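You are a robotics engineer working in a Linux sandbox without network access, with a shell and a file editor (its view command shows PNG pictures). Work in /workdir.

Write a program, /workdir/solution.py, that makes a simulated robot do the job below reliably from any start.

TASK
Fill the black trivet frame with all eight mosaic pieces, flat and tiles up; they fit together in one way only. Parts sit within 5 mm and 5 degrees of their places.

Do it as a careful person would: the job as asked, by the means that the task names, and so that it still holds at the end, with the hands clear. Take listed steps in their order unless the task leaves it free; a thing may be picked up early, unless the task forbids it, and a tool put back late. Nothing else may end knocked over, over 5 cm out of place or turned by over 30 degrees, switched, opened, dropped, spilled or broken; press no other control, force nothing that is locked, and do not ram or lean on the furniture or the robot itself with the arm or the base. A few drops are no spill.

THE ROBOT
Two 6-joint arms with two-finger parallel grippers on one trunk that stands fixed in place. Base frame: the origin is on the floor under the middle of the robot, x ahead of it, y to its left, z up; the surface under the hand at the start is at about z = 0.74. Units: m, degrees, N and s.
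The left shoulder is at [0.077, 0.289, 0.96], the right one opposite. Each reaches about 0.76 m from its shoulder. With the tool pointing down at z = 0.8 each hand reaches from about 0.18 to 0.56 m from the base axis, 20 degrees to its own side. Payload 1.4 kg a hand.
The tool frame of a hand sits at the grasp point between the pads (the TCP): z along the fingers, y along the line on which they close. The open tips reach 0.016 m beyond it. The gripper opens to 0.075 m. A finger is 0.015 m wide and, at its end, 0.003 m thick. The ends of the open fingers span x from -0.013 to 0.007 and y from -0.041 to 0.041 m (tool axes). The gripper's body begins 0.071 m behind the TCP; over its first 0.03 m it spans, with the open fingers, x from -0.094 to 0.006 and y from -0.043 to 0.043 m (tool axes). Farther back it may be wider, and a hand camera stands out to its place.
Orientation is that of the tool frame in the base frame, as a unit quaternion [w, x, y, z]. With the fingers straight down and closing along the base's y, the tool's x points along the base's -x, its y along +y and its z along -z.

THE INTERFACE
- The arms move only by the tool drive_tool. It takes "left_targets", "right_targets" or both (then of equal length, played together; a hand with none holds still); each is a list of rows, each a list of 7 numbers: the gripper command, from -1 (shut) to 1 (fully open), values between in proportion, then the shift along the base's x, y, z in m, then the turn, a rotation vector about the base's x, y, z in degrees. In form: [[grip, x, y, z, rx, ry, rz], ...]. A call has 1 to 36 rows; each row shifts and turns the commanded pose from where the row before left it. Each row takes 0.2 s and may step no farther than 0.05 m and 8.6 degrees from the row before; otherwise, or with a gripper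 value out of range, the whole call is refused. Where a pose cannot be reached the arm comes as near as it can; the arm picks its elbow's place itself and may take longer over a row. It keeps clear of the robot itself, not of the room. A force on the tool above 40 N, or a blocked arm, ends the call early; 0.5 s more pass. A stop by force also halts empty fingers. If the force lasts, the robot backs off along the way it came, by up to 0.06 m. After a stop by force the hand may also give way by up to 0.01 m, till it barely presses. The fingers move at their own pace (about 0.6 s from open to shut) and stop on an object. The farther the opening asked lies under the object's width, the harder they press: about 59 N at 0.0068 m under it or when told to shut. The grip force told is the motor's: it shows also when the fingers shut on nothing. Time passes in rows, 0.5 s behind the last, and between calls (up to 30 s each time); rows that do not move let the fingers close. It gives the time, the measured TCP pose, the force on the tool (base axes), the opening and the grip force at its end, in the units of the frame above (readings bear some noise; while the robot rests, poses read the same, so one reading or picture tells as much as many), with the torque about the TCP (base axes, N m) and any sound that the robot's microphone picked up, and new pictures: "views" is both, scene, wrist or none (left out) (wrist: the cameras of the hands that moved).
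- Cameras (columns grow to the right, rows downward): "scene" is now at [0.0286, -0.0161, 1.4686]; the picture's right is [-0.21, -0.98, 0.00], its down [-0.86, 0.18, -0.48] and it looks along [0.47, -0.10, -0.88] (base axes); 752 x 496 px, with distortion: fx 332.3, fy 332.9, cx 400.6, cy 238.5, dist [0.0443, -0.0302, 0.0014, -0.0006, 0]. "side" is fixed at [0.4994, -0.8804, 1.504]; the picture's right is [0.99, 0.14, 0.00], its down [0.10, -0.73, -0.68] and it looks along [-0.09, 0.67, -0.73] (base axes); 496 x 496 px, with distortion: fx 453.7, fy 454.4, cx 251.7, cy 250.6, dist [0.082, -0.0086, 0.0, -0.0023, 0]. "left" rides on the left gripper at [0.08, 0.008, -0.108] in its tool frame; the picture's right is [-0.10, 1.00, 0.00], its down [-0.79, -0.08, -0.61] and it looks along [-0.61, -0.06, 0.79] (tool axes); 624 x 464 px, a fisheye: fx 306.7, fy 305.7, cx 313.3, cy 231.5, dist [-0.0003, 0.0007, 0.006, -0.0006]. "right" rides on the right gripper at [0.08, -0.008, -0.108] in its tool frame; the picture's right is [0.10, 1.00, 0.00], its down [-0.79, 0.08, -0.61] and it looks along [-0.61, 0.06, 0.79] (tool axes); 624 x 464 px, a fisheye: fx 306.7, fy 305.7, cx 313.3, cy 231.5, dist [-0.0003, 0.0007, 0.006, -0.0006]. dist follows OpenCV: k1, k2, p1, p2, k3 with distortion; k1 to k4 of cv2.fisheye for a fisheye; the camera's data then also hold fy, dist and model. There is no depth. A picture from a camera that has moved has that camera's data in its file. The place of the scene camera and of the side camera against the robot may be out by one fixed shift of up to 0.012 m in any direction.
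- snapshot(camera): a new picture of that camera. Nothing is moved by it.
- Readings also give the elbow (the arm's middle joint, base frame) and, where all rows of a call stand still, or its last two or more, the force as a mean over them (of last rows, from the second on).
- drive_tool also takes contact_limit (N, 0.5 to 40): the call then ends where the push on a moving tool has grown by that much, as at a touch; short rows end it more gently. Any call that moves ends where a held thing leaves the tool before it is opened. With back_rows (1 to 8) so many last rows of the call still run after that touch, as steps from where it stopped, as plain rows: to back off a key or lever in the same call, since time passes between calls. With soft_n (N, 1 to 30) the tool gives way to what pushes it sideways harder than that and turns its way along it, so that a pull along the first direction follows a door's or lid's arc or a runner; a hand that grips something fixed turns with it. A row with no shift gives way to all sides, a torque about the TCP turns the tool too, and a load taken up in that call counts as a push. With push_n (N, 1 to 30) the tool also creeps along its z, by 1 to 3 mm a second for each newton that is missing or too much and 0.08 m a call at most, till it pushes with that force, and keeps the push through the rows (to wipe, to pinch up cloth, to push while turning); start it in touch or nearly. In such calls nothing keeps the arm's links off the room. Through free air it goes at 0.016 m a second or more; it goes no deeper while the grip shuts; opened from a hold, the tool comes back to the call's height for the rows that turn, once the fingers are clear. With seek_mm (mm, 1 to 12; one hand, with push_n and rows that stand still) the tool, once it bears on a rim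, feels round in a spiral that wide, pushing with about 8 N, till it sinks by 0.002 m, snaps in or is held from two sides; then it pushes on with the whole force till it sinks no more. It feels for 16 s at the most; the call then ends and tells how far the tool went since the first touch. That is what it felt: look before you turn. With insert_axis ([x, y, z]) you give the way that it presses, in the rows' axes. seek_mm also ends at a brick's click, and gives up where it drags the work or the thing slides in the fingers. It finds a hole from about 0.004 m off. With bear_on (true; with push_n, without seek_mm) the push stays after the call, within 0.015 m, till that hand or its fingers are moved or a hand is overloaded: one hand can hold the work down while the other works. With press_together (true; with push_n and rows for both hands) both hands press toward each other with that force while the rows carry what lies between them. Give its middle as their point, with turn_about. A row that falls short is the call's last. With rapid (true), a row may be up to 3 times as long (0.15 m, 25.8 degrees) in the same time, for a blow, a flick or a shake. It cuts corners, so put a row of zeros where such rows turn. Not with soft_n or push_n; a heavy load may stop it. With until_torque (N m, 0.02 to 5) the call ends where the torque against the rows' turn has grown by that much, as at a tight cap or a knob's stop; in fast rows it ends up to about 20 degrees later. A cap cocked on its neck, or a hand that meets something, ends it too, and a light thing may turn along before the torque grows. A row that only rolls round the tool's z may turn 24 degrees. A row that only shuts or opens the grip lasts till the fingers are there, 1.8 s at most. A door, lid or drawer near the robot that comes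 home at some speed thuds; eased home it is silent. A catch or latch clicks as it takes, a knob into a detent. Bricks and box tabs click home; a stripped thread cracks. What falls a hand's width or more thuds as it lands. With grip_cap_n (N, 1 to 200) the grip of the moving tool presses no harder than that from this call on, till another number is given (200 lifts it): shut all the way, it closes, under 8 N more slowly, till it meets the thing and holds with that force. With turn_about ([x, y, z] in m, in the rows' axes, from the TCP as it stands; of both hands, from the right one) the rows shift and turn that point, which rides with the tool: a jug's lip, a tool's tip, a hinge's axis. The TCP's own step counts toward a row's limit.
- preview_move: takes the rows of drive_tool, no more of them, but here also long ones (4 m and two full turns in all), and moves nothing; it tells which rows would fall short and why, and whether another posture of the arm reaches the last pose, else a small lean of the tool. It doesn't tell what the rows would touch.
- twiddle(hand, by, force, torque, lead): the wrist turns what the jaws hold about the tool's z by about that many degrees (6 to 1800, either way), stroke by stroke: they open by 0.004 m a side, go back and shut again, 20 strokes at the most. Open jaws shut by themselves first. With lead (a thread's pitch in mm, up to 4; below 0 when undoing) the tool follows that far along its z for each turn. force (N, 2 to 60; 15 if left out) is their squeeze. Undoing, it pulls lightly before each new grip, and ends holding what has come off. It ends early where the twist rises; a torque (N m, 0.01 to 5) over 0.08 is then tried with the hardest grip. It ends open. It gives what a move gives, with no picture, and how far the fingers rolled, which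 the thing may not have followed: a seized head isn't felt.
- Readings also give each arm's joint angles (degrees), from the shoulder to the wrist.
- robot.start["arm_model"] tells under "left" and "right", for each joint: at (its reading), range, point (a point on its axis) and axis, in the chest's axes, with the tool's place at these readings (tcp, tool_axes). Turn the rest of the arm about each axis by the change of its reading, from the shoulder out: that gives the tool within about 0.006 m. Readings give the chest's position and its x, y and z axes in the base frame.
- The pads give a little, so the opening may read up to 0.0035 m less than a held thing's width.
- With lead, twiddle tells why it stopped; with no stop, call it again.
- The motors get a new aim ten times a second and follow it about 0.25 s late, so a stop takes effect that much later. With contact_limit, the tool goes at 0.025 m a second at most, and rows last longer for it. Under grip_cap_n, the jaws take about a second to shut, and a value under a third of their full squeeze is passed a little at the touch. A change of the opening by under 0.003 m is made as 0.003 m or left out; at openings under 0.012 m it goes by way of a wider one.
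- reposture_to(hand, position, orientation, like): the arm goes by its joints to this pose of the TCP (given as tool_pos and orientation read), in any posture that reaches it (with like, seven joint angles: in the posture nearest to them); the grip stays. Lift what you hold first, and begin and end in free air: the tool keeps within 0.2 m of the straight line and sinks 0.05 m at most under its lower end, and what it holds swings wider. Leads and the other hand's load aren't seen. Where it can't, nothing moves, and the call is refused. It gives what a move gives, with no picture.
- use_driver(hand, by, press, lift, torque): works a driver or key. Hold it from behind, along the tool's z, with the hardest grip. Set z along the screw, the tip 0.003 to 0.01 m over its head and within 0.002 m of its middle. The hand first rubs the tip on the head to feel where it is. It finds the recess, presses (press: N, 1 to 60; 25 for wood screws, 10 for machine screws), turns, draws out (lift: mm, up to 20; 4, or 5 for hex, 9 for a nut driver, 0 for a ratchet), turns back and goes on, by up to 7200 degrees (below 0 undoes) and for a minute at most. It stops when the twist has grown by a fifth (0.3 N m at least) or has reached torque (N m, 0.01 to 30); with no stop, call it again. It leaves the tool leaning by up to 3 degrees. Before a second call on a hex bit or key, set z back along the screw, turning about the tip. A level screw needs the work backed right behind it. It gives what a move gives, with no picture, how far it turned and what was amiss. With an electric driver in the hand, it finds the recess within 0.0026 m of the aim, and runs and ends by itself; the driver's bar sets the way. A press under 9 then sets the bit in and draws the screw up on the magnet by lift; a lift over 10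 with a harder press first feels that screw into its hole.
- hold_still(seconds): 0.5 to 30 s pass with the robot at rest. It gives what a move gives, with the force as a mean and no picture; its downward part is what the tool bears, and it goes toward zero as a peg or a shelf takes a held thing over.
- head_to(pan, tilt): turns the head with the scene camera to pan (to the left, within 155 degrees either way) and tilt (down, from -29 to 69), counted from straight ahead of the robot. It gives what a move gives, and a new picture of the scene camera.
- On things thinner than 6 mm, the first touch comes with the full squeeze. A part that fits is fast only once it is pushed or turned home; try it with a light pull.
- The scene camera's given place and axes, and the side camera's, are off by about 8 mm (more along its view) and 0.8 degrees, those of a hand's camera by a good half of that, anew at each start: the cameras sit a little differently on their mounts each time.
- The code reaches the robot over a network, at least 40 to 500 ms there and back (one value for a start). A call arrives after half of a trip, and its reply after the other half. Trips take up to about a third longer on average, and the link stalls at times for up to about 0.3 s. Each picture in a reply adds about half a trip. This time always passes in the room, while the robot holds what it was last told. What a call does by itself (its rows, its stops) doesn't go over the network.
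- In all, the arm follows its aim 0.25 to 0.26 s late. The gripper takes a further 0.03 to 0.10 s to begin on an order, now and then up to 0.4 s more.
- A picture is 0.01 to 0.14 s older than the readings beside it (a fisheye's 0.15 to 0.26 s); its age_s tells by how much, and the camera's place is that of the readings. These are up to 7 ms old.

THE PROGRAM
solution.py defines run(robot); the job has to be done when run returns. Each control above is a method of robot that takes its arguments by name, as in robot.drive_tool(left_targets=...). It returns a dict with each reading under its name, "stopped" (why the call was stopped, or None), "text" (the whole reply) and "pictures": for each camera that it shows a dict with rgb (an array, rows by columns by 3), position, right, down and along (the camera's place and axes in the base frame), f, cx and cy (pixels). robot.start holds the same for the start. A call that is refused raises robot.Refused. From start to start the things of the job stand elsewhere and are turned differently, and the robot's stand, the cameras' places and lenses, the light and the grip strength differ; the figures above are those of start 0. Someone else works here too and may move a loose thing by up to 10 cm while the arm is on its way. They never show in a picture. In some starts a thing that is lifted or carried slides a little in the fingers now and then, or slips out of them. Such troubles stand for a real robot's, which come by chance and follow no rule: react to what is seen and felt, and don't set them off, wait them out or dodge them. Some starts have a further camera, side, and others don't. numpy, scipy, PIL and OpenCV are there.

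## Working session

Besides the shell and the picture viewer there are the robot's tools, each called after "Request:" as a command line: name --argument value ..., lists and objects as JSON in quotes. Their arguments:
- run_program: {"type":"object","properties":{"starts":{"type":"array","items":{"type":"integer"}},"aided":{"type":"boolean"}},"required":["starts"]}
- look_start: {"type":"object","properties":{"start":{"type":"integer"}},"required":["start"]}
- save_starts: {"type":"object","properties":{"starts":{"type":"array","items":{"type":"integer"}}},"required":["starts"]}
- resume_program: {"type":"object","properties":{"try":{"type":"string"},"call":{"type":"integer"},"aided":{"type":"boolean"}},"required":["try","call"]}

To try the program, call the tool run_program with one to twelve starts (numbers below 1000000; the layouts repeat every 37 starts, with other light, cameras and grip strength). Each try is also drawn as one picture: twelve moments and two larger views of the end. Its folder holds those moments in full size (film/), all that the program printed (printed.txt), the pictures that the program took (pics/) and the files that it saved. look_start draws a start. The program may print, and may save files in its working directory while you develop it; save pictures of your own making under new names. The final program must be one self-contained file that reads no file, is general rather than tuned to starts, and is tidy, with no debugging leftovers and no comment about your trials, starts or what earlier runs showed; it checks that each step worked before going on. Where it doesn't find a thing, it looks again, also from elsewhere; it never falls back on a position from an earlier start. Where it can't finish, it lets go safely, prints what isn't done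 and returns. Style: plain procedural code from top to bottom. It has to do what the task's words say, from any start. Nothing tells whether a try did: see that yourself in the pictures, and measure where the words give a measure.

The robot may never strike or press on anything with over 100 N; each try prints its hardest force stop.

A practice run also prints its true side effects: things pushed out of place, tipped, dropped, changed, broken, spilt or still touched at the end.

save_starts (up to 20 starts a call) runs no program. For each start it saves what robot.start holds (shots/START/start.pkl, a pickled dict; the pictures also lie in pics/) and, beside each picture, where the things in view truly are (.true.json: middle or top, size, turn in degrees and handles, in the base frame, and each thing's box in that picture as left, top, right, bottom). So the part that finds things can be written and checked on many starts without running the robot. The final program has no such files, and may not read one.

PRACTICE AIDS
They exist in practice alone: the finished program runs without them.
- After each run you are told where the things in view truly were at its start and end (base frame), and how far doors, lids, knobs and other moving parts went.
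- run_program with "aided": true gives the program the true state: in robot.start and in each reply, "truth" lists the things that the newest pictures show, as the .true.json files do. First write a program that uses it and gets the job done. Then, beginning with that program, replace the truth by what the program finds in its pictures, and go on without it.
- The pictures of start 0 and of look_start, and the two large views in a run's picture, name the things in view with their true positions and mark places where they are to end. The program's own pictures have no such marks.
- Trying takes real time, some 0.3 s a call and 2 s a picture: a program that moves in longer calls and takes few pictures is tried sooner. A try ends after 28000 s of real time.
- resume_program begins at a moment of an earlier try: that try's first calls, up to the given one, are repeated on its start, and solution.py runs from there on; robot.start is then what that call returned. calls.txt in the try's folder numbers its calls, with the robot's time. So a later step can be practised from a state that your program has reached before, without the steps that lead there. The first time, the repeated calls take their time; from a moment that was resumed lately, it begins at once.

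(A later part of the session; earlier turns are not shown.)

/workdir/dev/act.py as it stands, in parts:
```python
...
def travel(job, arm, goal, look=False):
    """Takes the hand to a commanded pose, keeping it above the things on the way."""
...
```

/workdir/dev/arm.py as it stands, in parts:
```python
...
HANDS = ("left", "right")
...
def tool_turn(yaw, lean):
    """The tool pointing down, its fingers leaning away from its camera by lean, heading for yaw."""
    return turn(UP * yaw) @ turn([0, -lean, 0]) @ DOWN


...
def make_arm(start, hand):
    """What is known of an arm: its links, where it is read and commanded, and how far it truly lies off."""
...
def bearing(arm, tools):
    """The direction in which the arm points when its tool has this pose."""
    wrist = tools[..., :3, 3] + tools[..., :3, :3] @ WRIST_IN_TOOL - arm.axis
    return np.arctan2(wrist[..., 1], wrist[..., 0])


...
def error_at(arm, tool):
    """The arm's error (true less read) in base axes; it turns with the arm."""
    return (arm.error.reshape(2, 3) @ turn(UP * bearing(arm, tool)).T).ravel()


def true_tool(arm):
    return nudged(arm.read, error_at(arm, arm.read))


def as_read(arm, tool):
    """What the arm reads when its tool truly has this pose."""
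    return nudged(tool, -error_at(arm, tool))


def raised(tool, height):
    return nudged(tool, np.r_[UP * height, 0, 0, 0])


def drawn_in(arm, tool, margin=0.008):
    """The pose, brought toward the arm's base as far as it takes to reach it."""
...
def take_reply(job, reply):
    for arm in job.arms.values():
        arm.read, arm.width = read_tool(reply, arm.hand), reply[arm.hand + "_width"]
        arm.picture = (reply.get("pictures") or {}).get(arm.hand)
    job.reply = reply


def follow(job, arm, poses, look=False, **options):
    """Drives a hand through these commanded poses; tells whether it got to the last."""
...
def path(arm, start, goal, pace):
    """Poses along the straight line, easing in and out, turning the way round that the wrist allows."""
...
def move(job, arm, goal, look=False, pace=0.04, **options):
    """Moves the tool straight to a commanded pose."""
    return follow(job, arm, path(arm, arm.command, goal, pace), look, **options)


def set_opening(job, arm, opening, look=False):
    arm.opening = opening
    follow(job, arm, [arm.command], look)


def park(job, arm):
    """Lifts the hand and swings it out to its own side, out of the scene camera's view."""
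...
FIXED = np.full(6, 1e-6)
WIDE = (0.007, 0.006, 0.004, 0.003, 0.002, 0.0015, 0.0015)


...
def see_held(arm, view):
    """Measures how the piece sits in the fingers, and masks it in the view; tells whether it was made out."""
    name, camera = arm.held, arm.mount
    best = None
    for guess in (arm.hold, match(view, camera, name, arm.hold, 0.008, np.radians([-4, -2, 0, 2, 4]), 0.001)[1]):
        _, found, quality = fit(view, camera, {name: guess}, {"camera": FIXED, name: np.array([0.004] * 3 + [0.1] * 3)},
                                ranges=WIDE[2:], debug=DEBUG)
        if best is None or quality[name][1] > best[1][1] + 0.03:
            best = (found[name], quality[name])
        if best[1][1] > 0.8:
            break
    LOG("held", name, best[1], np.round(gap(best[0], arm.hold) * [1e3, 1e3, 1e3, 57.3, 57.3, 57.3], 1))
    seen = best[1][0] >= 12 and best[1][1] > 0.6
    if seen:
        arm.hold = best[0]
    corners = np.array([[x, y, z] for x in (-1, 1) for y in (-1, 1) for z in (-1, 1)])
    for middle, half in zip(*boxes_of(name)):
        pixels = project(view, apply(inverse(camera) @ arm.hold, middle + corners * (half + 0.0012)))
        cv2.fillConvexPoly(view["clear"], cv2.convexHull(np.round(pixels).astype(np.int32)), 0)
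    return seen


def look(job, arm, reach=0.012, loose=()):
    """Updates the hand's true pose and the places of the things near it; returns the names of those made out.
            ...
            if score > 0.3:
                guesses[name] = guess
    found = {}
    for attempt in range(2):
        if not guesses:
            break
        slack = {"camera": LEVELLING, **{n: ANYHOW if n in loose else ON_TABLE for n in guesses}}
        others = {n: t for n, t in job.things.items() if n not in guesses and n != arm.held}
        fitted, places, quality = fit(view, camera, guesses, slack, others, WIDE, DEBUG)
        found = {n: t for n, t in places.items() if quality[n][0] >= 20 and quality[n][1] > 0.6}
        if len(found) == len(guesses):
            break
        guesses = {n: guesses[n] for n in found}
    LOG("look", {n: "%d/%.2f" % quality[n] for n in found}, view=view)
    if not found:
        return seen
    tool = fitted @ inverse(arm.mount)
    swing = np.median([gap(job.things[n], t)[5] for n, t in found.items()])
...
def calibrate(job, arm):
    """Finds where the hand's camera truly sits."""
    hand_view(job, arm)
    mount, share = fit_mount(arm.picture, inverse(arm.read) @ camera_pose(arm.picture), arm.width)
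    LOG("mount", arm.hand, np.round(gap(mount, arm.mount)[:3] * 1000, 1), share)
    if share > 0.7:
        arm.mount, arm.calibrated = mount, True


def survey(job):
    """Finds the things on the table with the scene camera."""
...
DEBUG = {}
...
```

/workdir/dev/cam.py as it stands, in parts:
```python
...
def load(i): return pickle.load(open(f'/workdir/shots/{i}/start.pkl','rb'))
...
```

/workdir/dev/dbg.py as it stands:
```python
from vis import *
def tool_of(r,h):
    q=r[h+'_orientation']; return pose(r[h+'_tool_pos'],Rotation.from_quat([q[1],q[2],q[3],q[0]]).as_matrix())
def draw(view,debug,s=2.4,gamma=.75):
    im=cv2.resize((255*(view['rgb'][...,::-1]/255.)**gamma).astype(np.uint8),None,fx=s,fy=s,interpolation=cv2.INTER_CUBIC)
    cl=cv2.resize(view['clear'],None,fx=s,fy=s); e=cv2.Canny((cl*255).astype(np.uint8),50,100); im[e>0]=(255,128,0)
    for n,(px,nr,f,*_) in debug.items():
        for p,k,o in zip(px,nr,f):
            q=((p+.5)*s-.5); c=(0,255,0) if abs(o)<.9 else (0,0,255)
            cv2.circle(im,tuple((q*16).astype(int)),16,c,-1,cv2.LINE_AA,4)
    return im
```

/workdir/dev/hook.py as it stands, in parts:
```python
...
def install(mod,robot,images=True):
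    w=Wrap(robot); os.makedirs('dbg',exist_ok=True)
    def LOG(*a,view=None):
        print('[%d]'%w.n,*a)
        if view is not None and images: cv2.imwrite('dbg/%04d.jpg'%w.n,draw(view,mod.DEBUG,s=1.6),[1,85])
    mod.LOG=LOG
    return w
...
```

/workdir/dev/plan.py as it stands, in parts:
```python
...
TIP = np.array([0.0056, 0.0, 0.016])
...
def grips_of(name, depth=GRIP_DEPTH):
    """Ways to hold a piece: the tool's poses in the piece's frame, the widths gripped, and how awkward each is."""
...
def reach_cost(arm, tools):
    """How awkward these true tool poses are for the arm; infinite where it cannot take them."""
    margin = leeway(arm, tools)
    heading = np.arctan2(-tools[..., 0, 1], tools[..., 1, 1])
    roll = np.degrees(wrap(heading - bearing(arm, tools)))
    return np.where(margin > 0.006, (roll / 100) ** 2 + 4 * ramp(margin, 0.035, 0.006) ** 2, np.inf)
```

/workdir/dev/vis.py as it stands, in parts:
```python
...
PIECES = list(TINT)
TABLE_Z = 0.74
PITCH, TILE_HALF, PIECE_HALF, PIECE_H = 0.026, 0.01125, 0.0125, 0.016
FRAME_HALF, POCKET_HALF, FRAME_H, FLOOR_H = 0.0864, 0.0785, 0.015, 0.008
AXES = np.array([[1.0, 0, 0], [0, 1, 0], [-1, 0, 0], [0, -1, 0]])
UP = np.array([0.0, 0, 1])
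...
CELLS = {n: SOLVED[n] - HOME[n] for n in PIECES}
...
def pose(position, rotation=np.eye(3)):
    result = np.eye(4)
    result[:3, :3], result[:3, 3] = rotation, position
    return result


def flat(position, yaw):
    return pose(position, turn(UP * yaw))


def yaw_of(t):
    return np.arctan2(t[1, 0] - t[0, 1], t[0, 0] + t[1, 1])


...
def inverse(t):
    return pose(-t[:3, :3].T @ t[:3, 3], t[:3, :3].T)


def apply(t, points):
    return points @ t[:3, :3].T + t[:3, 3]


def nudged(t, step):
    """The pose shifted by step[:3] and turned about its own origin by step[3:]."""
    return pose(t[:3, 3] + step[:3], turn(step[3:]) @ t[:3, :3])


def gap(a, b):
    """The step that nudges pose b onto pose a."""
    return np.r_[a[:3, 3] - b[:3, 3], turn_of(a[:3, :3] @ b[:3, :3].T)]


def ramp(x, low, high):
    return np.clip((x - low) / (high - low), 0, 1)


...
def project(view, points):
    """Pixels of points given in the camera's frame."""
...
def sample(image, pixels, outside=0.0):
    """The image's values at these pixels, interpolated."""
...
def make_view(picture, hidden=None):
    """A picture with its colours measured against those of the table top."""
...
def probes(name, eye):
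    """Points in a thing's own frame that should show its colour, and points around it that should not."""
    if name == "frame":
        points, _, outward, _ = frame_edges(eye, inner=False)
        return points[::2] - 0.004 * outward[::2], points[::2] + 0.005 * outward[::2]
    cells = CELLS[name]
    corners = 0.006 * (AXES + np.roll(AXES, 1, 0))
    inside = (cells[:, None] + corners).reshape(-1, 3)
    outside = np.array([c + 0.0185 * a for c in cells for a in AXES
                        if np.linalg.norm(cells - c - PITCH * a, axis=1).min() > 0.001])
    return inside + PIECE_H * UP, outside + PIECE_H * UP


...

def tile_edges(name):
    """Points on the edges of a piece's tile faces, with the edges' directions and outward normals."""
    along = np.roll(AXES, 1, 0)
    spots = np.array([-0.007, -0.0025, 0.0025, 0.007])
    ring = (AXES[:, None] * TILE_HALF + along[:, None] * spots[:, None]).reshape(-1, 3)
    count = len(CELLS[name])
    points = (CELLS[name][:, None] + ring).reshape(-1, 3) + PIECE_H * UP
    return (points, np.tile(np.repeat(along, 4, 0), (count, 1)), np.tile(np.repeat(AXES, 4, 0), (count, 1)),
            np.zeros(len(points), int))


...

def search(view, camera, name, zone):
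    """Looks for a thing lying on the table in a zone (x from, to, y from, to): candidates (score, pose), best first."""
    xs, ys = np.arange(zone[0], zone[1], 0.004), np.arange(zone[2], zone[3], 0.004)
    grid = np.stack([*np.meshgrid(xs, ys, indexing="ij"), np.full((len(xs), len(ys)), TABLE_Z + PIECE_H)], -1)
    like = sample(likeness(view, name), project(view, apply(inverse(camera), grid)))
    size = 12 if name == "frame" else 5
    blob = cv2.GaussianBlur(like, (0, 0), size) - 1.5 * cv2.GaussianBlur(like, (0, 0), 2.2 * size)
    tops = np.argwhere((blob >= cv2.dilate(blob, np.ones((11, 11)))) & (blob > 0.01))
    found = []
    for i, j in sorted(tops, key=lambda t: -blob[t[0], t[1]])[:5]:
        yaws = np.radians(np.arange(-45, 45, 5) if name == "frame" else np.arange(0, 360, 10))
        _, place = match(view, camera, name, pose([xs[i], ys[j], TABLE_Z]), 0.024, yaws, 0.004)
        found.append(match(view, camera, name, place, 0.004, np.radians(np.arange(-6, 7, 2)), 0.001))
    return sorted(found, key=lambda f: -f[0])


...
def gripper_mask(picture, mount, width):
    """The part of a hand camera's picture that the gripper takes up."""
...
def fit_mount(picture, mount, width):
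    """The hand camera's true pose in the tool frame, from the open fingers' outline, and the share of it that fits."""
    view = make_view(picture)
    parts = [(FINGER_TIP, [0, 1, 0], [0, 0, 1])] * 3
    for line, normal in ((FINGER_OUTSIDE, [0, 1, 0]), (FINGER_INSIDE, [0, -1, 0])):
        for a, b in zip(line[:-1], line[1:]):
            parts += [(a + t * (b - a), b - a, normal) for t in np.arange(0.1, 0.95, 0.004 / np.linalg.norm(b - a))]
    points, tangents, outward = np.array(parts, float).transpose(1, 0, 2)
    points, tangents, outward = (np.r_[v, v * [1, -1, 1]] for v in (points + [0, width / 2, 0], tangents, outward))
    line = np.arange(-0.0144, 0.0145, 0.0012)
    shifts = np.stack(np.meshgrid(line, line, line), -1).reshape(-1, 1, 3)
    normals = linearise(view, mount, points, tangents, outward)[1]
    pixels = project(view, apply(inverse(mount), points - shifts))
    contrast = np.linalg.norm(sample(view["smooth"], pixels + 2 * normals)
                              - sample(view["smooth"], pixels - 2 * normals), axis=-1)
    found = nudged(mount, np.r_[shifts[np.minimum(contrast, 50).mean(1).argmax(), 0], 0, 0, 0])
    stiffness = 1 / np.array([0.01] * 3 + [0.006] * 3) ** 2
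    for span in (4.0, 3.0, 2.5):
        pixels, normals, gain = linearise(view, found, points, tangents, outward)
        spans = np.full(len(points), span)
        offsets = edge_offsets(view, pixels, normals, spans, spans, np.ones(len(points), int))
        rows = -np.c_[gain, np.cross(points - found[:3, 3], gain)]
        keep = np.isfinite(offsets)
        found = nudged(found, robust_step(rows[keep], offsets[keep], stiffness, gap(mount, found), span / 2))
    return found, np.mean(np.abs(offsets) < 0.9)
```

View /workdir/dev/z.png

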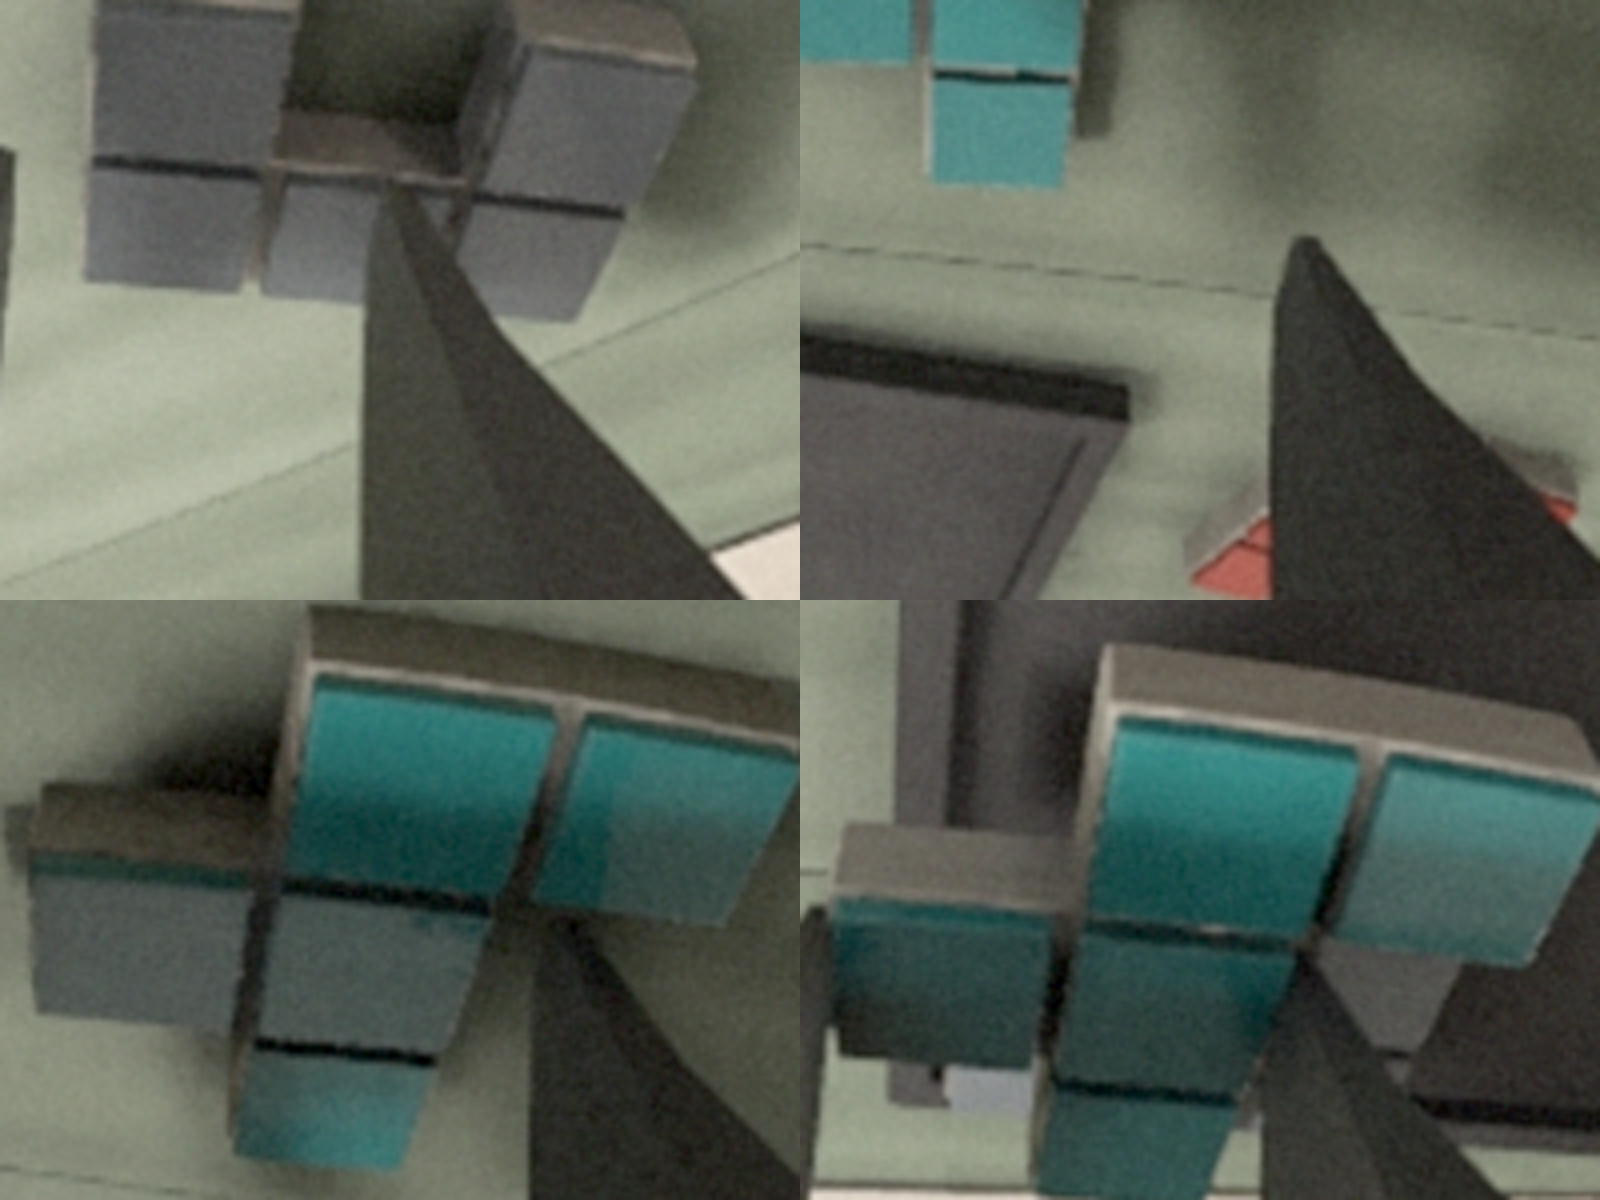

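```bash
cd /workdir/dev; cp vis.py vis_old.py; python3 - <<'EOF'
s=open('vis.py').read()
a=s.index('def tile_edges'); b=s.index('def search(')
new='''def has_cell(name, point):
    return np.linalg.norm(CELLS[name] - point, axis=1).min() < 0.001


def piece_edges(name):
    """Points on the level edges of a piece's tiles and base: (points, directions, outward normals, kinds)."""
    edges = []
    for cell in CELLS[name]:
        for outward, along in zip(AXES, np.roll(AXES, 1, 0)):
            lines = [(TILE_HALF, PIECE_H, TILE_TOP), (TILE_HALF, BASE_H, LESSER)]
            if not has_cell(name, cell + PITCH * outward):
                lines += [(PIECE_HALF, BASE_H, LESSER), (PIECE_HALF, 0.0, FOOT)]
            edges += [(cell + half * outward + spot * along + height * UP, along, outward, kind)
                      for half, height, kind in lines for spot in (-0.007, 0, 0.007)]
    return tuple(np.array(column) for column in zip(*edges))


def frame_edges(eye):
    """The same for the frame's outline and for the other top edges of its walls, as seen from eye."""
    edges = []
    for outward, along in zip(AXES, np.roll(AXES, 1, 0)):
        lines = [(FRAME_HALF, FRAME_H, 1, OUTLINE)]
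        if eye @ outward > FRAME_HALF:
            lines = [(FRAME_HALF, 0.0, 1, OUTLINE), (FRAME_HALF, FRAME_H, 1, BRINK)]
        if eye @ outward < POCKET_HALF - 0.25 * eye[2]:
            lines.append((POCKET_HALF, FRAME_H, -1, BRINK))
        edges += [(half * outward + spot * along + height * UP, along, sign * outward, kind)
                  for half, height, sign, kind in lines for spot in np.linspace(-1, 1, 24) * (half - 0.005)]
    return tuple(np.array(column) for column in zip(*edges))


def boxes_of(name, tiles=False):
    """A thing as boxes in its own frame: (middles, half sizes)."""
    if name == "frame":
        wall = (FRAME_HALF - POCKET_HALF) / 2
        across = np.abs(AXES) * wall + np.abs(np.roll(AXES, 1, 0)) * FRAME_HALF
        return AXES * (POCKET_HALF + wall) + UP * FRAME_H / 2, across + UP * FRAME_H / 2
    sizes = [(PIECE_HALF, BASE_H), (TILE_HALF, PIECE_H)] if tiles else [(PIECE_HALF, PIECE_H)]
    boxes = [(cell + UP * height / 2, [half, half, height / 2]) for half, height in sizes for cell in CELLS[name]]
    return tuple(np.array(column) for column in zip(*boxes))


def covered(points, eye, things):
    """Which of the points these things hide from the eye."""
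    result = np.zeros(len(points), bool)
    for name, place in things.items():
        middles, halves = boxes_of(name, tiles=True)
        start = apply(inverse(place), points)[:, None]
        ray = apply(inverse(place), eye) - start + 1e-12
        low, high = (middles - halves - start) / ray, (middles + halves - start) / ray
        enter, leave = np.minimum(low, high).max(-1), np.maximum(low, high).min(-1)
        result |= ((enter < leave) & (leave > 0) & (enter < 1)).any(1)
    return result


def edges_across(view, pixels, normals, span, kinds):
    """The picture's edges along each normal within span pixels: their offsets and their strengths from 0 to 1."""
    steps = np.arange(-np.ceil(span) - 1, np.ceil(span) + 1.1, 0.5)
    sideways = normals[:, ::-1] * [1, -1]
    line = pixels[:, None] + normals[:, None] * steps[:, None]
    colours = sum(sample(view["smooth"], line + s * sideways[:, None]) for s in (-2.6, -1.3, 0, 1.3, 2.6)) / 5
    change = colours[:, 2:] - colours[:, :-2]
    slope = np.linalg.norm(change, axis=-1)
    slope[kinds == OUTLINE] = np.maximum(change[kinds == OUTLINE] @ np.float32([0.3, 1.0, 0.1]), 0)
    slope[kinds == BRINK] = np.maximum(-0.8 * change[kinds == BRINK].sum(-1), 0)
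    left, middle, right = slope[:, :-2], slope[:, 1:-1], slope[:, 2:]
    offsets = steps[2:-2] + 0.25 * np.clip((left - right) / np.minimum(left - 2 * middle + right, -1e-6), -1, 1)
    half = np.where(kinds == OUTLINE, 20.0, 7.0)[:, None]
    return offsets, (middle >= left) * (middle > right) * (middle > 2.5) * middle ** 2 / (middle ** 2 + half ** 2)


def linearise(view, camera, points, tangents, outward):
    """Pixels of edge points, the edges' normals in the picture, and pixels along these per metre that a point moves."""
    local = apply(inverse(camera), points)
    pixels = project(view, local)
    jacobian = (project(view, local[:, None] + 1e-5 * camera[:3, :3]) - pixels[:, None]) / 1e-5
    normals = np.einsum("ni,nij->nj", tangents, jacobian)[:, ::-1] * [1, -1]
    normals /= np.linalg.norm(normals, axis=1, keepdims=True)
    gain = np.einsum("nij,nj->ni", jacobian, normals)
    sign = np.sign((gain * outward).sum(1))[:, None]
    return pixels, normals * sign, gain * sign


def edge_step(rows, offsets, strengths, stiffness, pull, widths):
    """The step that brings the model's edges onto the nearest in the picture, held by springs to the pull."""
    step = np.zeros(len(pull))
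    for width in widths:
        weights = strengths * np.exp(-0.5 * ((offsets - (rows @ step)[:, None]) / width) ** 2)
        total = weights.sum(1) + 1e-9
        trust = total / (total + 0.2) / max(width, 1.0) ** 2
        step = np.linalg.solve(rows.T * trust @ rows + np.diag(stiffness),
                               rows.T @ (trust * (weights * offsets).sum(1) / total) + stiffness * pull)
    return step


def agreement(offsets, strengths):
    """For each edge point, how closely a clear edge of the picture lies on it, from 0 to 1."""
    return (ramp(strengths, 0.1, 0.4) * ramp(np.abs(offsets), 1.2, 0.6)).max(1)


def fit(view, camera, things, slack, others=None, widths=(5, 3, 2, 1.2, 0.7), debug=None):
    """Moves the camera and the things till their edges lie on the picture's.

    slack gives, for each of them, how far it may be off (shifts and turns in base axes). Returns the camera,
    the things, and for each thing the number of main edge points in view and the share of them that fit."""
    names = list(things)
    poses = [camera] + [things[n] for n in names]
    priors = list(poses)
    stiffness = 1 / np.concatenate([slack["camera"]] + [slack[n] for n in names]) ** 2
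    quality = {n: (0, 0.0) for n in names}
    for width in (*widths, widths[-1]):
        eye = poses[0][:3, 3]
        placed = {**(others or {}), **dict(zip(names, poses[1:]))}
        parts = []
        for i, name in enumerate(names, 1):
            place = poses[i]
            points, tangents, outward, kinds = (frame_edges(apply(inverse(place), eye)) if name == "frame"
                                                else PIECE_EDGES[name])
            points, tangents, outward = apply(place, points), tangents @ place[:3, :3].T, outward @ place[:3, :3].T
            pixels, normals, gain = linearise(view, poses[0], points, tangents, outward)
            good = (sample(view["clear"], pixels) > 0.99) & ((gain * outward).sum(1) > 200)
            near = {n: t for n, t in placed.items() if np.linalg.norm((t - place)[:3, 3]) < 0.16}
            good[good] = ~covered((points + 0.0002 * (outward + place[:3, 2]))[good], eye, near)
            near.pop(name)
            good[good] = ~covered((points + 0.002 * outward * (kinds == OUTLINE)[:, None])[good], eye, near)
            main = np.isin(kinds[good], (TILE_TOP, OUTLINE))
            if not main.any():
                continue
            offsets, strengths = edges_across(view, pixels[good], normals[good], 2.5 * width + 1, kinds[good])
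            quality[name] = (int(main.sum()), float(agreement(offsets, strengths)[main].mean()))
            if debug is not None:
                debug[name] = (pixels[good], normals[good], offsets, strengths, kinds[good], np.flatnonzero(good), gain[good])
            rows = np.zeros((good.sum(), 6 * len(poses)))
            rows[:, :6] = -np.c_[gain, np.cross(points - eye, gain)][good]
            rows[:, 6 * i:6 * i + 6] = np.c_[gain, np.cross(points - place[:3, 3], gain)][good]
            parts.append((rows, offsets, strengths))
        if not parts:
            break
        pull = np.concatenate([gap(a, b) for a, b in zip(priors, poses)])
        step = edge_step(*map(np.concatenate, zip(*parts)), stiffness, pull, [width] * 5)
        poses = [nudged(t, s) for t, s in zip(poses, step.reshape(-1, 6))]
    return poses[0], dict(zip(names, poses[1:])), quality


PIECE_EDGES = {n: piece_edges(n) for n in PIECES}


'''
s=s[:a]+new+s[b:]
s=s.replace("PITCH, TILE_HALF, PIECE_HALF, PIECE_H = 0.026, 0.01125, 0.0125, 0.016","PITCH, TILE_HALF, PIECE_HALF, PIECE_H, BASE_H = 0.026, 0.01125, 0.0125, 0.016, 0.013\nTILE_TOP, FOOT, LESSER, OUTLINE, BRINK = range(5)")
s=s.replace('''        points, _, outward, _ = frame_edges(eye, inner=False)
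        return points[::2] - 0.004 * outward[::2], points[::2] + 0.005 * outward[::2]''','''        points, _, outward, kinds = frame_edges(eye)
        points, outward = points[kinds == OUTLINE][::2], outward[kinds == OUTLINE][::2]
        return points - 0.004 * outward, points + 0.005 * outward''')
s=s.replace('''    outside = np.array([c + 0.0185 * a for c in cells for a in AXES
                        if np.linalg.norm(cells - c - PITCH * a, axis=1).min() > 0.001])''','''    outside = np.array([c + 0.0185 * a for c in cells for a in AXES if not has_cell(name, c + PITCH * a)])''')
a=s.index("    for span in (4.0, 3.0, 2.5):")
s=s[:a]+'''    for width in (2.0, 1.2, 0.7, 0.7):
        pixels, normals, gain = linearise(view, found, points, tangents, outward)
        offsets, strengths = edges_across(view, pixels, normals, 2.5 * width + 1, np.full(len(points), OUTLINE))
        rows = -np.c_[gain, np.cross(points - found[:3, 3], gain)]
        found = nudged(found, edge_step(rows, offsets, strengths, stiffness, gap(mount, found), [width] * 5))
    return found, agreement(offsets, strengths).mean()
'''
open('vis.py','w').write(s)
s=open('dbg.py').read()
s=s.replace("for n,(px,nr,f,*_) in debug.items():\n        for p,k,o in zip(px,nr,f):","for n,(px,nr,of,st,kd,*_) in debug.items():\n        for p,k,o in zip(px,kd,agreement(of,st)):")
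s=s.replace("c=(0,255,0) if abs(o)<.9 else (0,0,255)","c=(0,255,0) if o>.5 else (0,0,255)\n            if k==LESSER: continue")
open('dbg.py','w').write(s)
EOF
cat > t6.py <<'EOF'
from act import *
import pickle,glob,json,time,vis,sys
from PIL import Image
np.set_printoptions(precision=2,suppress=True,linewidth=200)
U=np.array([1e3,1e3,1e3,57.3,57.3,57.3])
def pic(f):
    p=json.load(open(f[:-3]+'json')); p['rgb']=np.array(Image.open(f).convert('RGB')); return p
fs=sorted(glob.glob('../runs/007_start9/pics/*_right.png'))
for nm,ids in(('grey',range(4,15)),('teal',range(19,27))):
  st=pickle.load(open(f'../runs/007_start9/state_{nm}.pkl','rb')); a=st['arms']['right']
  res={}
  for i in ids:
    p=pic(fs[i]); v=make_view(p,gripper_mask(p,a.mount,a.width)); D={}
    t0=time.time()
    _,fd,q=fit(v,a.mount,{nm:a.hold},{'camera':FIXED,nm:np.array([.004]*3+[.1]*3)},widths=(3,2,1.2,.7),debug=D)
    print(i,gap(fd[nm],a.hold)*U,q[nm],'%.2fs'%(time.time()-t0))
    px,nr,of,s,kd,ix,g=D[nm]; P,_,O,_=PIECE_EDGES[nm]
    o=of[np.arange(len(of)),(s*np.exp(-.5*of**2)).argmax(1)]; ok=(s*np.exp(-.5*of**2)).max(1)>.15
    eye=(inverse(fd[nm])@a.mount)[:3,3]; e=eye-P[ix]; e/=np.linalg.norm(e,axis=1)[:,None]; f=(e*O[ix]).sum(1)
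    for k in range(len(o)):
        if ok[k]: res.setdefault(('near' if f[k]>.4 else 'far' if f[k]<-.4 else 'side',round(P[ix[k],2]*1e3),round(np.abs(((P[ix[k]]-CELLS[nm][:,None])@O[ix[k]])).min()*1e3,2)),[]).append(o[k])
  for k in sorted(res): print('   ',k,len(res[k]),'%.2f +- %.2f'%(np.median(res[k]),np.std(res[k])))
import cam
for i in range(0,12):
    s=cam.load(i)
    for h in HANDS:
        a=make_arm(s,h); m,q=fit_mount(s['pictures'][h],a.mount,a.width)
        import vis_old; m2,q2=vis_old.fit_mount(s['pictures'][h],a.mount,a.width); print(i,h,gap(m,m2)*U,'%.2f %.2f'%(q,q2))
EOF
python3 t6.py
```

```text
4 [-0.24 -0.31 -0.12  0.48 -1.77  0.88] (37, 0.810533215724816) 0.01s
5 [-1.05  0.15  0.91  0.3  -0.3   0.9 ] (38, 0.8912962645552795) 0.01s
6 [-1.2   0.26  1.1  -0.08 -0.23  0.73] (39, 0.8154718966723854) 0.01s
7 [-1.12  0.25  1.01 -0.43  0.01  0.45] (38, 0.8385572495886631) 0.01s
8 [-1.25  0.31  1.08 -0.41 -0.41  0.33] (37, 0.8152484885772818) 0.01s
9 [-1.08  0.31  1.01 -0.44 -0.    0.4 ] (38, 0.8188218437531255) 0.01s
10 [-1.02  0.21  0.98 -0.42  0.1   0.42] (38, 0.811263752065746) 0.01s
11 [-1.03  0.29  1.01 -0.46 -0.1   0.3 ] (37, 0.8535324547204884) 0.01s
12 [-0.5   0.02  0.17  0.14 -0.86 -0.05] (38, 0.8242080452802935) 0.01s
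13 [-0.73  0.24  0.71 -0.39 -0.02  0.08] (38, 0.8765718523209979) 0.01s
14 [ 0.02  0.12 -0.01 -0.57 -1.23  0.28] (37, 0.8795167541024617) 0.01s
    ('far', 16, np.float64(11.25)) 176 0.05 +- 0.42
    ('near', 0, np.float64(12.5)) 65 -0.88 +- 0.48
    ('near', 13, np.float64(11.25)) 48 1.14 +- 1.06
    ('near', 13, np.float64(12.5)) 68 -0.16 +- 0.56
    ('near', 16, np.float64(11.25)) 115 0.46 +- 0.51
    ('side', 0, np.float64(12.5)) 30 -1.12 +- 0.49
    ('side', 13, np.float64(11.25)) 62 0.37 +- 0.48
    ('side', 13, np.float64(12.5)) 30 0.54 +- 0.76
    ('side', 16, np.float64(11.25)) 105 0.08 +- 0.39
19 [ 0.02  0.37 -0.   -0.89  0.31 -0.58] (54, 0.8090100240777013) 0.01s
20 [-0.04  0.02 -0.07 -0.27  0.04 -0.32] (54, 0.7905388832727875) 0.01s
21 [ 0.38 -0.1  -0.38 -0.74  0.33 -0.12] (54, 0.8185656998814559) 0.01s
22 [ 0.34 -0.13 -0.45 -0.78  0.13  0.03] (54, 0.8535924604557656) 0.01s
23 [ 0.4  -0.12 -0.49 -0.77  0.28 -0.07] (54, 0.873464941220755) 0.01s
24 [ 0.35 -0.13 -0.39 -0.76  0.26 -0.05] (54, 0.7869540009321613) 0.01s
25 [-0.07 -0.04 -0.22 -0.92 -0.45  0.12] (54, 0.7708155200967696) 0.01s
26 [ 0.01 -0.1  -0.11 -0.51 -0.17  0.15] (54, 0.7932376822048839) 0.01s
    ('far', 16, np.float64(11.25)) 142 0.23 +- 0.53
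    ('near', 0, np.float64(12.5)) 11 -1.39 +- 1.10
    ('near', 13, np.float64(11.25)) 107 -0.12 +- 0.35
    ('near', 13, np.float64(12.5)) 68 0.23 +- 0.56
    ('near', 16, np.float64(11.25)) 119 0.30 +- 0.36
    ('side', 0, np.float64(12.5)) 31 -0.57 +- 0.52
    ('side', 13, np.float64(11.25)) 81 0.12 +- 0.63
    ('side', 13, np.float64(12.5)) 49 -0.00 +- 0.90
    ('side', 16, np.float64(11.25)) 151 0.46 +- 0.54
0 left [-0.07  0.02  0.02  0.01  0.03 -0.  ] 0.92 0.95
0 right [-0.08 -0.01  0.14  0.02  0.02 -0.02] 0.88 0.93
1 left [-0.06  0.02  0.02 -0.01  0.02  0.01] 0.83 0.86
1 right [-0.03  0.18 -0.02  0.02  0.05  0.06] 0.70 0.81
2 left [ 0.03 -0.07  0.01 -0.04 -0.01  0.  ] 0.89 0.88
2 right [-0.08 -0.1  -0.04 -0.02  0.04 -0.03] 0.92 0.92
3 left [-0.11 -0.    0.01  0.    0.06 -0.  ] 0.90 0.92
3 right [-0.08  0.03 -0.11 -0.02  0.07  0.03] 0.88 0.92
4 left [-0.12 -0.04  0.02 -0.    0.06 -0.02] 0.91 0.91
4 right [-0.09  0.08  0.    0.    0.06  0.04] 0.90 0.92
5 left [-0.05  0.04  0.06  0.01  0.02  0.01] 0.84 0.89
5 right [-0.05 -0.03  0.02  0.02  0.02 -0.02] 0.89 0.93
6 left [-0.08  0.1  -0.02  0.03  0.05  0.02] 0.85 0.93
6 right [-0.1   0.11  0.08  0.03  0.03  0.01] 0.86 0.85
7 left [-0.09 -0.07  0.02 -0.    0.05 -0.03] 0.90 0.93
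7 right [-0.04  0.06  0.04  0.02  0.03  0.01] 0.70 0.80
8 left [-0.04  0.03  0.05 -0.01  0.02  0.03] 0.92 0.93
8 right [-0.08  0.08  0.08  0.    0.03  0.03] 0.87 0.92
9 left [-0.2  -0.02 -0.02 -0.    0.1  -0.  ] 0.86 0.89
9 right [-0.1  -0.1  -0.04 -0.03  0.05 -0.02] 0.82 0.88
10 left [-0.08 -0.07  0.03 -0.02  0.04 -0.01] 0.88 0.92
10 right [-0.07 -0.05 -0.05 -0.03  0.05 -0.  ] 0.93 0.93
11 left [-0.09  0.11  0.02  0.02  0.04  0.03] 0.82 0.91
11 right [-0.08 -0.05  0.   -0.01  0.03 -0.02] 0.80 0.88
```

```bash
cd /workdir/dev; cat > t7.py <<'EOF'
from act import *
import pickle,glob,json,time,vis,sys
from PIL import Image
np.set_printoptions(precision=2,suppress=True,linewidth=200)
def pic(f):
    p=json.load(open(f[:-3]+'json')); p['rgb']=np.array(Image.open(f).convert('RGB')); return p
fs=sorted(glob.glob('../runs/007_start9/pics/*_right.png'))
data=[]
for nm,ids in(('grey',range(3,15)),('teal',range(19,27))):
  st=pickle.load(open(f'../runs/007_start9/state_{nm}.pkl','rb')); a=st['arms']['right']
  for i in ids:
    p=pic(fs[i]); data.append([nm,make_view(p,gripper_mask(p,a.mount,a.width)),a.mount,a.hold])
orig={n:PIECE_EDGES[n] for n in PIECES}
def cls(nm):
    P,_,O,K=orig[nm]; h=np.abs(((P[:,None]-CELLS[nm])*O[:,None]).sum(-1)).min(1)
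    return np.where(K==TILE_TOP,0,np.where(K==FOOT,3,np.where(h<.012,1,2)))
par=np.zeros((4,2))
for it in range(8):
    H=np.zeros((8,8));b=np.zeros(8);qs=[]
    for nm in('grey','teal'):
        P,T,O,K=orig[nm];c=cls(nm); PIECE_EDGES[nm]=(P+O*par[c,:1]+UP*par[c,1:],T,O,K)
    for d in data:
        nm,v,m,h=d;D={}
        _,fd,q=fit(v,m,{nm:h},{'camera':FIXED,nm:np.array([.004]*3+[.1]*3)},widths=(2,1.2,.8),debug=D); d[3]=fd[nm]; qs.append(q[nm][1])
        px,nr,of,s,kd,ix,g=D[nm];P,T,O,K=PIECE_EDGES[nm];c=cls(nm)[ix];R=fd[nm][:3,:3]
        w=s*np.exp(-.5*(of/.9)**2);t=w.sum(1)+1e-9;o=(w*of).sum(1)/t;tr=t/(t+.2)
        J=np.c_[g,np.cross(P[ix]@R.T,g)];A=np.zeros((len(ix),4,2));A[np.arange(len(ix)),c,0]=(g*(O[ix]@R.T)).sum(1);A[np.arange(len(ix)),c,1]=g@R[:,2];A=A.reshape(-1,8)
        sw=np.sqrt(tr)[:,None];J=J*sw;A=A*sw;o=o*sw[:,0];Pm=np.eye(len(o))-J@np.linalg.pinv(J)
        H+=A.T@Pm@A;b+=A.T@Pm@o
    H+=np.diag([1e6,1e14]+[1e6]*6)
    par+=np.linalg.solve(H,b).reshape(4,2); print(it,par.ravel()*1e3,np.mean(qs))
print(np.sqrt(np.diag(np.linalg.inv(H)))*1e3*.5)
from dbg import draw
ims=[]
for k in(2,14):
    nm,v,m,h=data[k];P,T,O,K=PIECE_EDGES[nm];s=6
    im=cv2.resize((255*(v['rgb'][...,::-1]/255.)**.6).astype(np.uint8),None,fx=s,fy=s,interpolation=cv2.INTER_CUBIC)
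    vis_=~covered(apply(h,P+.0008*(O+UP)),m[:3,3],{nm:h})
    for p,kk in zip(project(v,apply(inverse(m)@h,P))[vis_],cls(nm)[vis_]): cv2.circle(im,tuple((((p+.5)*s-.5)).astype(int)),2,[(0,0,255),(255,0,0),(0,255,255),(255,0,255)][kk],-1)
    ims.append(im[100*s:260*s,(270 if k==2 else 250)*s:][:,:200*s])
cv2.imwrite('z.png',np.vstack(ims))
EOF
python3 t7.py
```

```text
0 [ 0.22 -0.    0.17  0.09  0.22  0.17 -0.08  0.82] 0.8236782889248111
1 [ 0.3  -0.    0.25 -0.07  0.44  0.37  0.    1.42] 0.894413203047405
2 [ 0.33 -0.    0.28 -0.08  0.63  0.58  0.05  1.57] 0.9013986469133025
3 [ 0.34 -0.    0.3  -0.07  0.77  0.76  0.09  1.62] 0.9004787617367296
4 [ 0.34 -0.    0.3  -0.09  0.81  0.84  0.11  1.63] 0.8890173908897694
5 [ 0.34 -0.    0.3  -0.12  0.8   0.9   0.11  1.6 ] 0.8854222894786041
6 [ 0.34 -0.    0.29 -0.16  0.78  0.98  0.09  1.55] 0.8710611610333574
7 [ 0.34 -0.    0.27 -0.2   0.77  1.04  0.06  1.5 ] 0.8616196551339202
[0.01 0.   0.03 0.05 0.02 0.03 0.04 0.06]
```

View /workdir/dev/z.png

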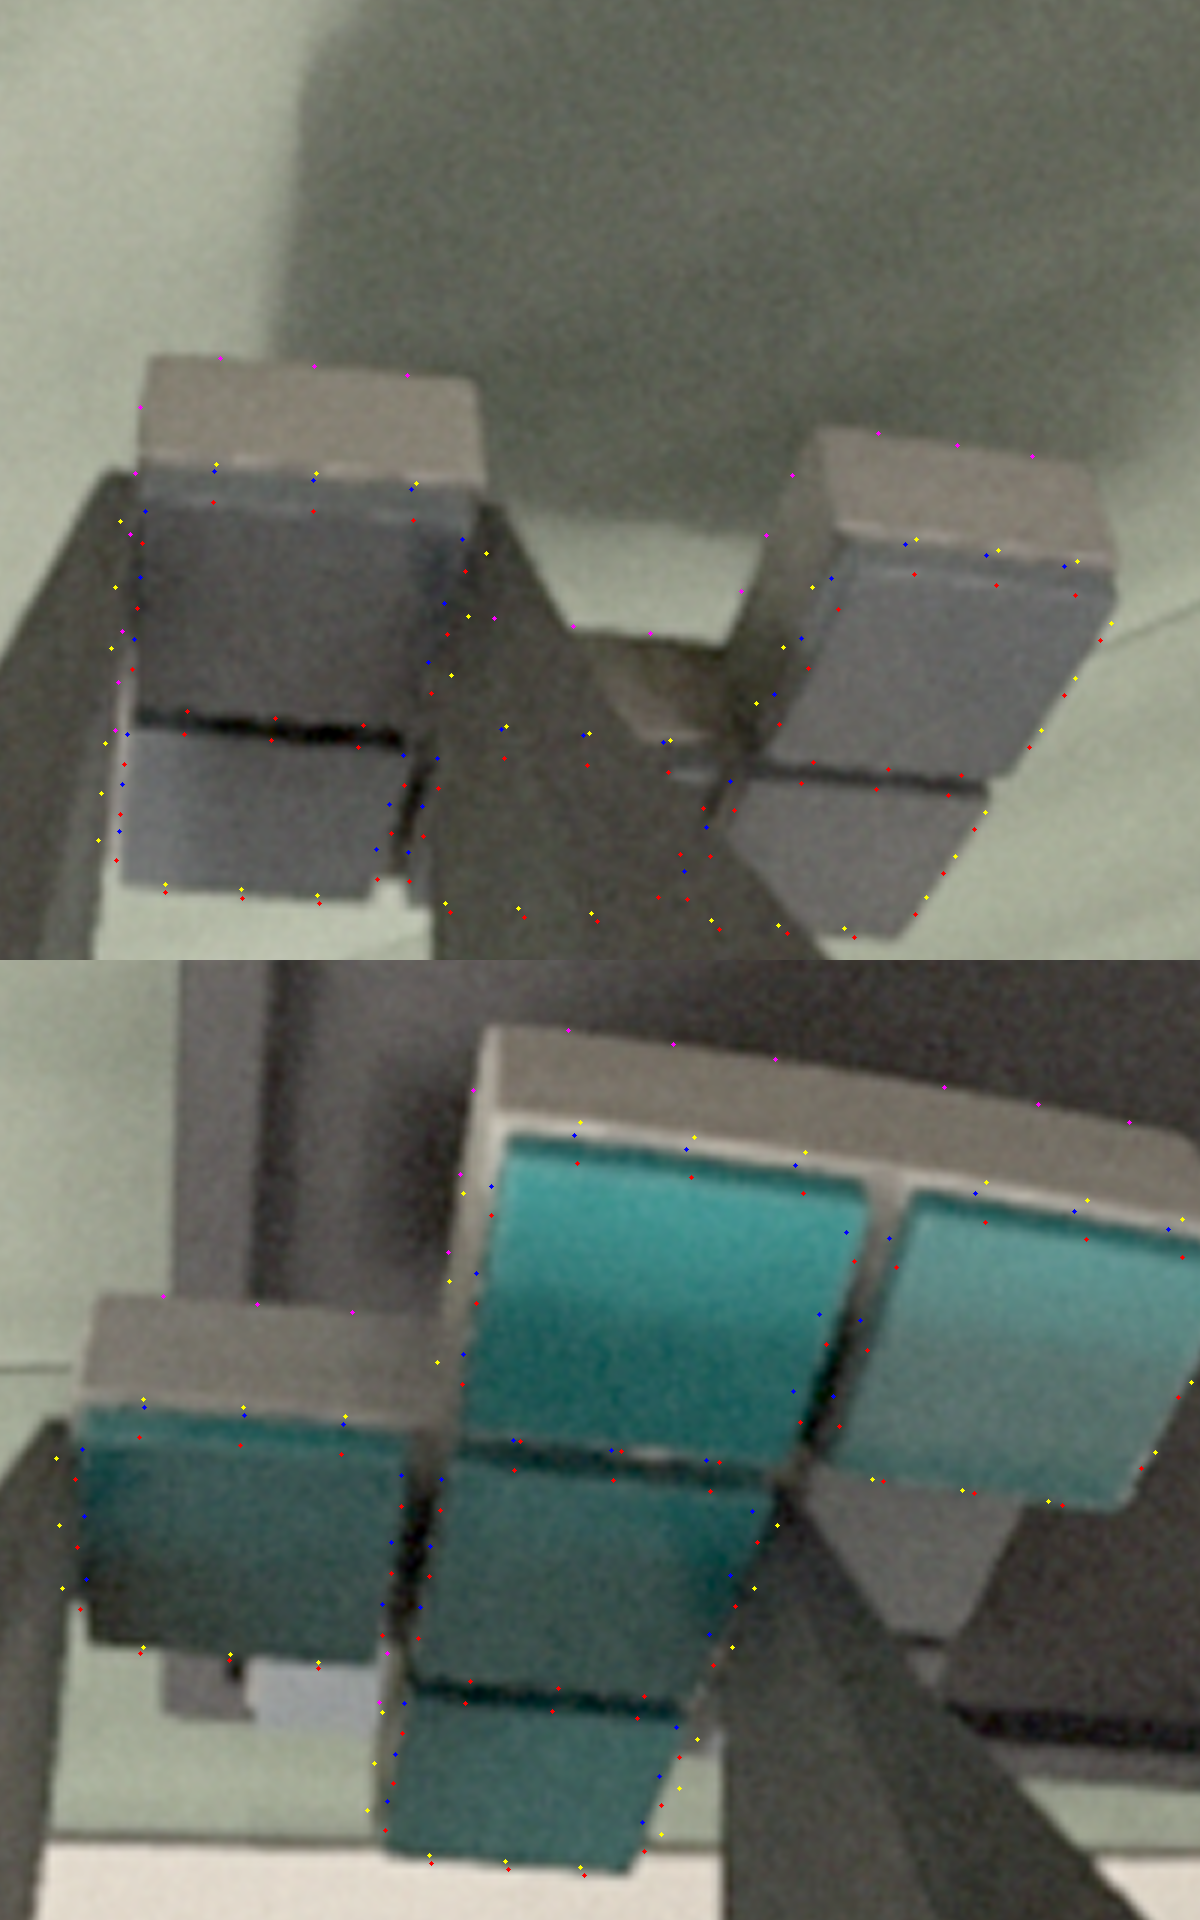

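```bash
cd /workdir; python3 - <<'EOF'
s=open('dev/arm.py').read()
s=s.replace("ranges=WIDE[2:], debug=DEBUG","widths=(3, 2, 1.2, 0.7), debug=DEBUG").replace("others, WIDE, DEBUG)","others, debug=DEBUG)").replace("WIDE = (0.007, 0.006, 0.004, 0.003, 0.002, 0.0015, 0.0015)\n","")
s=s.replace("quality[n][0] >= 20","quality[n][0] >= 15").replace("if share > 0.7:","if share > 0.55:")
open('dev/arm.py','w').write(s)
EOF
cat > solution.py <<'EOF'
import sys; sys.path.insert(0,'/workdir/dev')
import arm as A, hook, pickle
from act import *
U=np.array([1e3,1e3,1e3,57.3,57.3,57.3])
def run(robot):
    robot=hook.install(A,robot)
    job=SimpleNamespace(robot=robot,arms={h:make_arm(robot.start,h) for h in HANDS},things={},placed=[],reply=robot.start)
    take_reply(job,robot.start)
    for a in job.arms.values(): calibrate(job,a)
    for a in job.arms.values(): park(job,a)
    survey(job)
    a=job.arms['right']; out=[]
    for name in('yellow','teal'):
        G,w,c=grips_of(name); c=c+reach_cost(a,job.things[name]@G); i=c.argmin(); G,w=G[i],w[i]
        travel(job,a,drawn_in(a,raised(job.things[name]@G,.07)),True); look(job,a,.05)
        way=bearing(a,a.read)
        for yaw,lean,d in((0,32,.08),(35,32,.08),(-35,32,.08),(0,5,.06)):
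            y=way+np.radians(yaw); R=tool_turn(y,np.radians(lean))
            p=job.things[name][:3,3]+d*np.array([np.cos(y),np.sin(y),0])+UP*.028-R@TIP
            travel(job,a,as_read(a,pose(p,R)),True); look(job,a,.02)
            out.append((name,a.picture,true_tool(a)@a.mount,dict(job.things),a.mount,a.width))
    pickle.dump(out,open('close.pkl','wb'))
    name='teal'
    for depth in(.002,.004,.006):
        G,w,c=grips_of(name,depth); c=c+reach_cost(a,job.things[name]@G); i=c.argmin(); G,w=G[i],w[i]
        a.opening=w+.016
        travel(job,a,as_read(a,raised(job.things[name]@G,.03)),True); look(job,a,.02)
        off=-error_at(a,a.read)
        for k in range(4):
            move(job,a,nudged(job.things[name]@G,off),True,pace=.006); look(job,a)
            e=gap(job.things[name]@G,true_tool(a)); off=off+e*.7; print('  e',e*U)
            if abs(e[2])<.0005: break
        a.hold=inverse(true_tool(a))@job.things[name]
        set_opening(job,a,0,True); a.held=name; look(job,a)
        print('depth',depth,'width',a.width,'true depth',(PIECE_H-apply(inverse(a.hold),TIP)[2])*1e3)
        c0=a.command
        move(job,a,raised(c0,.02),True,pace=.015); look(job,a)
        follow(job,a,[nudged(a.command,np.r_[0,.02*s,0,0,0,0]) for s in(1,-1,1,-1,0)],True); look(job,a)
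        print('  after shake width',a.width,'true depth',(PIECE_H-apply(inverse(a.hold),TIP)[2])*1e3)
        move(job,a,c0,True,pace=.006); look(job,a)
        job.things[name]=flat([*(true_tool(a)@a.hold)[:2,3],TABLE_Z],yaw_of(true_tool(a)@a.hold)); a.held=None
        set_opening(job,a,w+.016)
EOF
```

```text
(no output)
```

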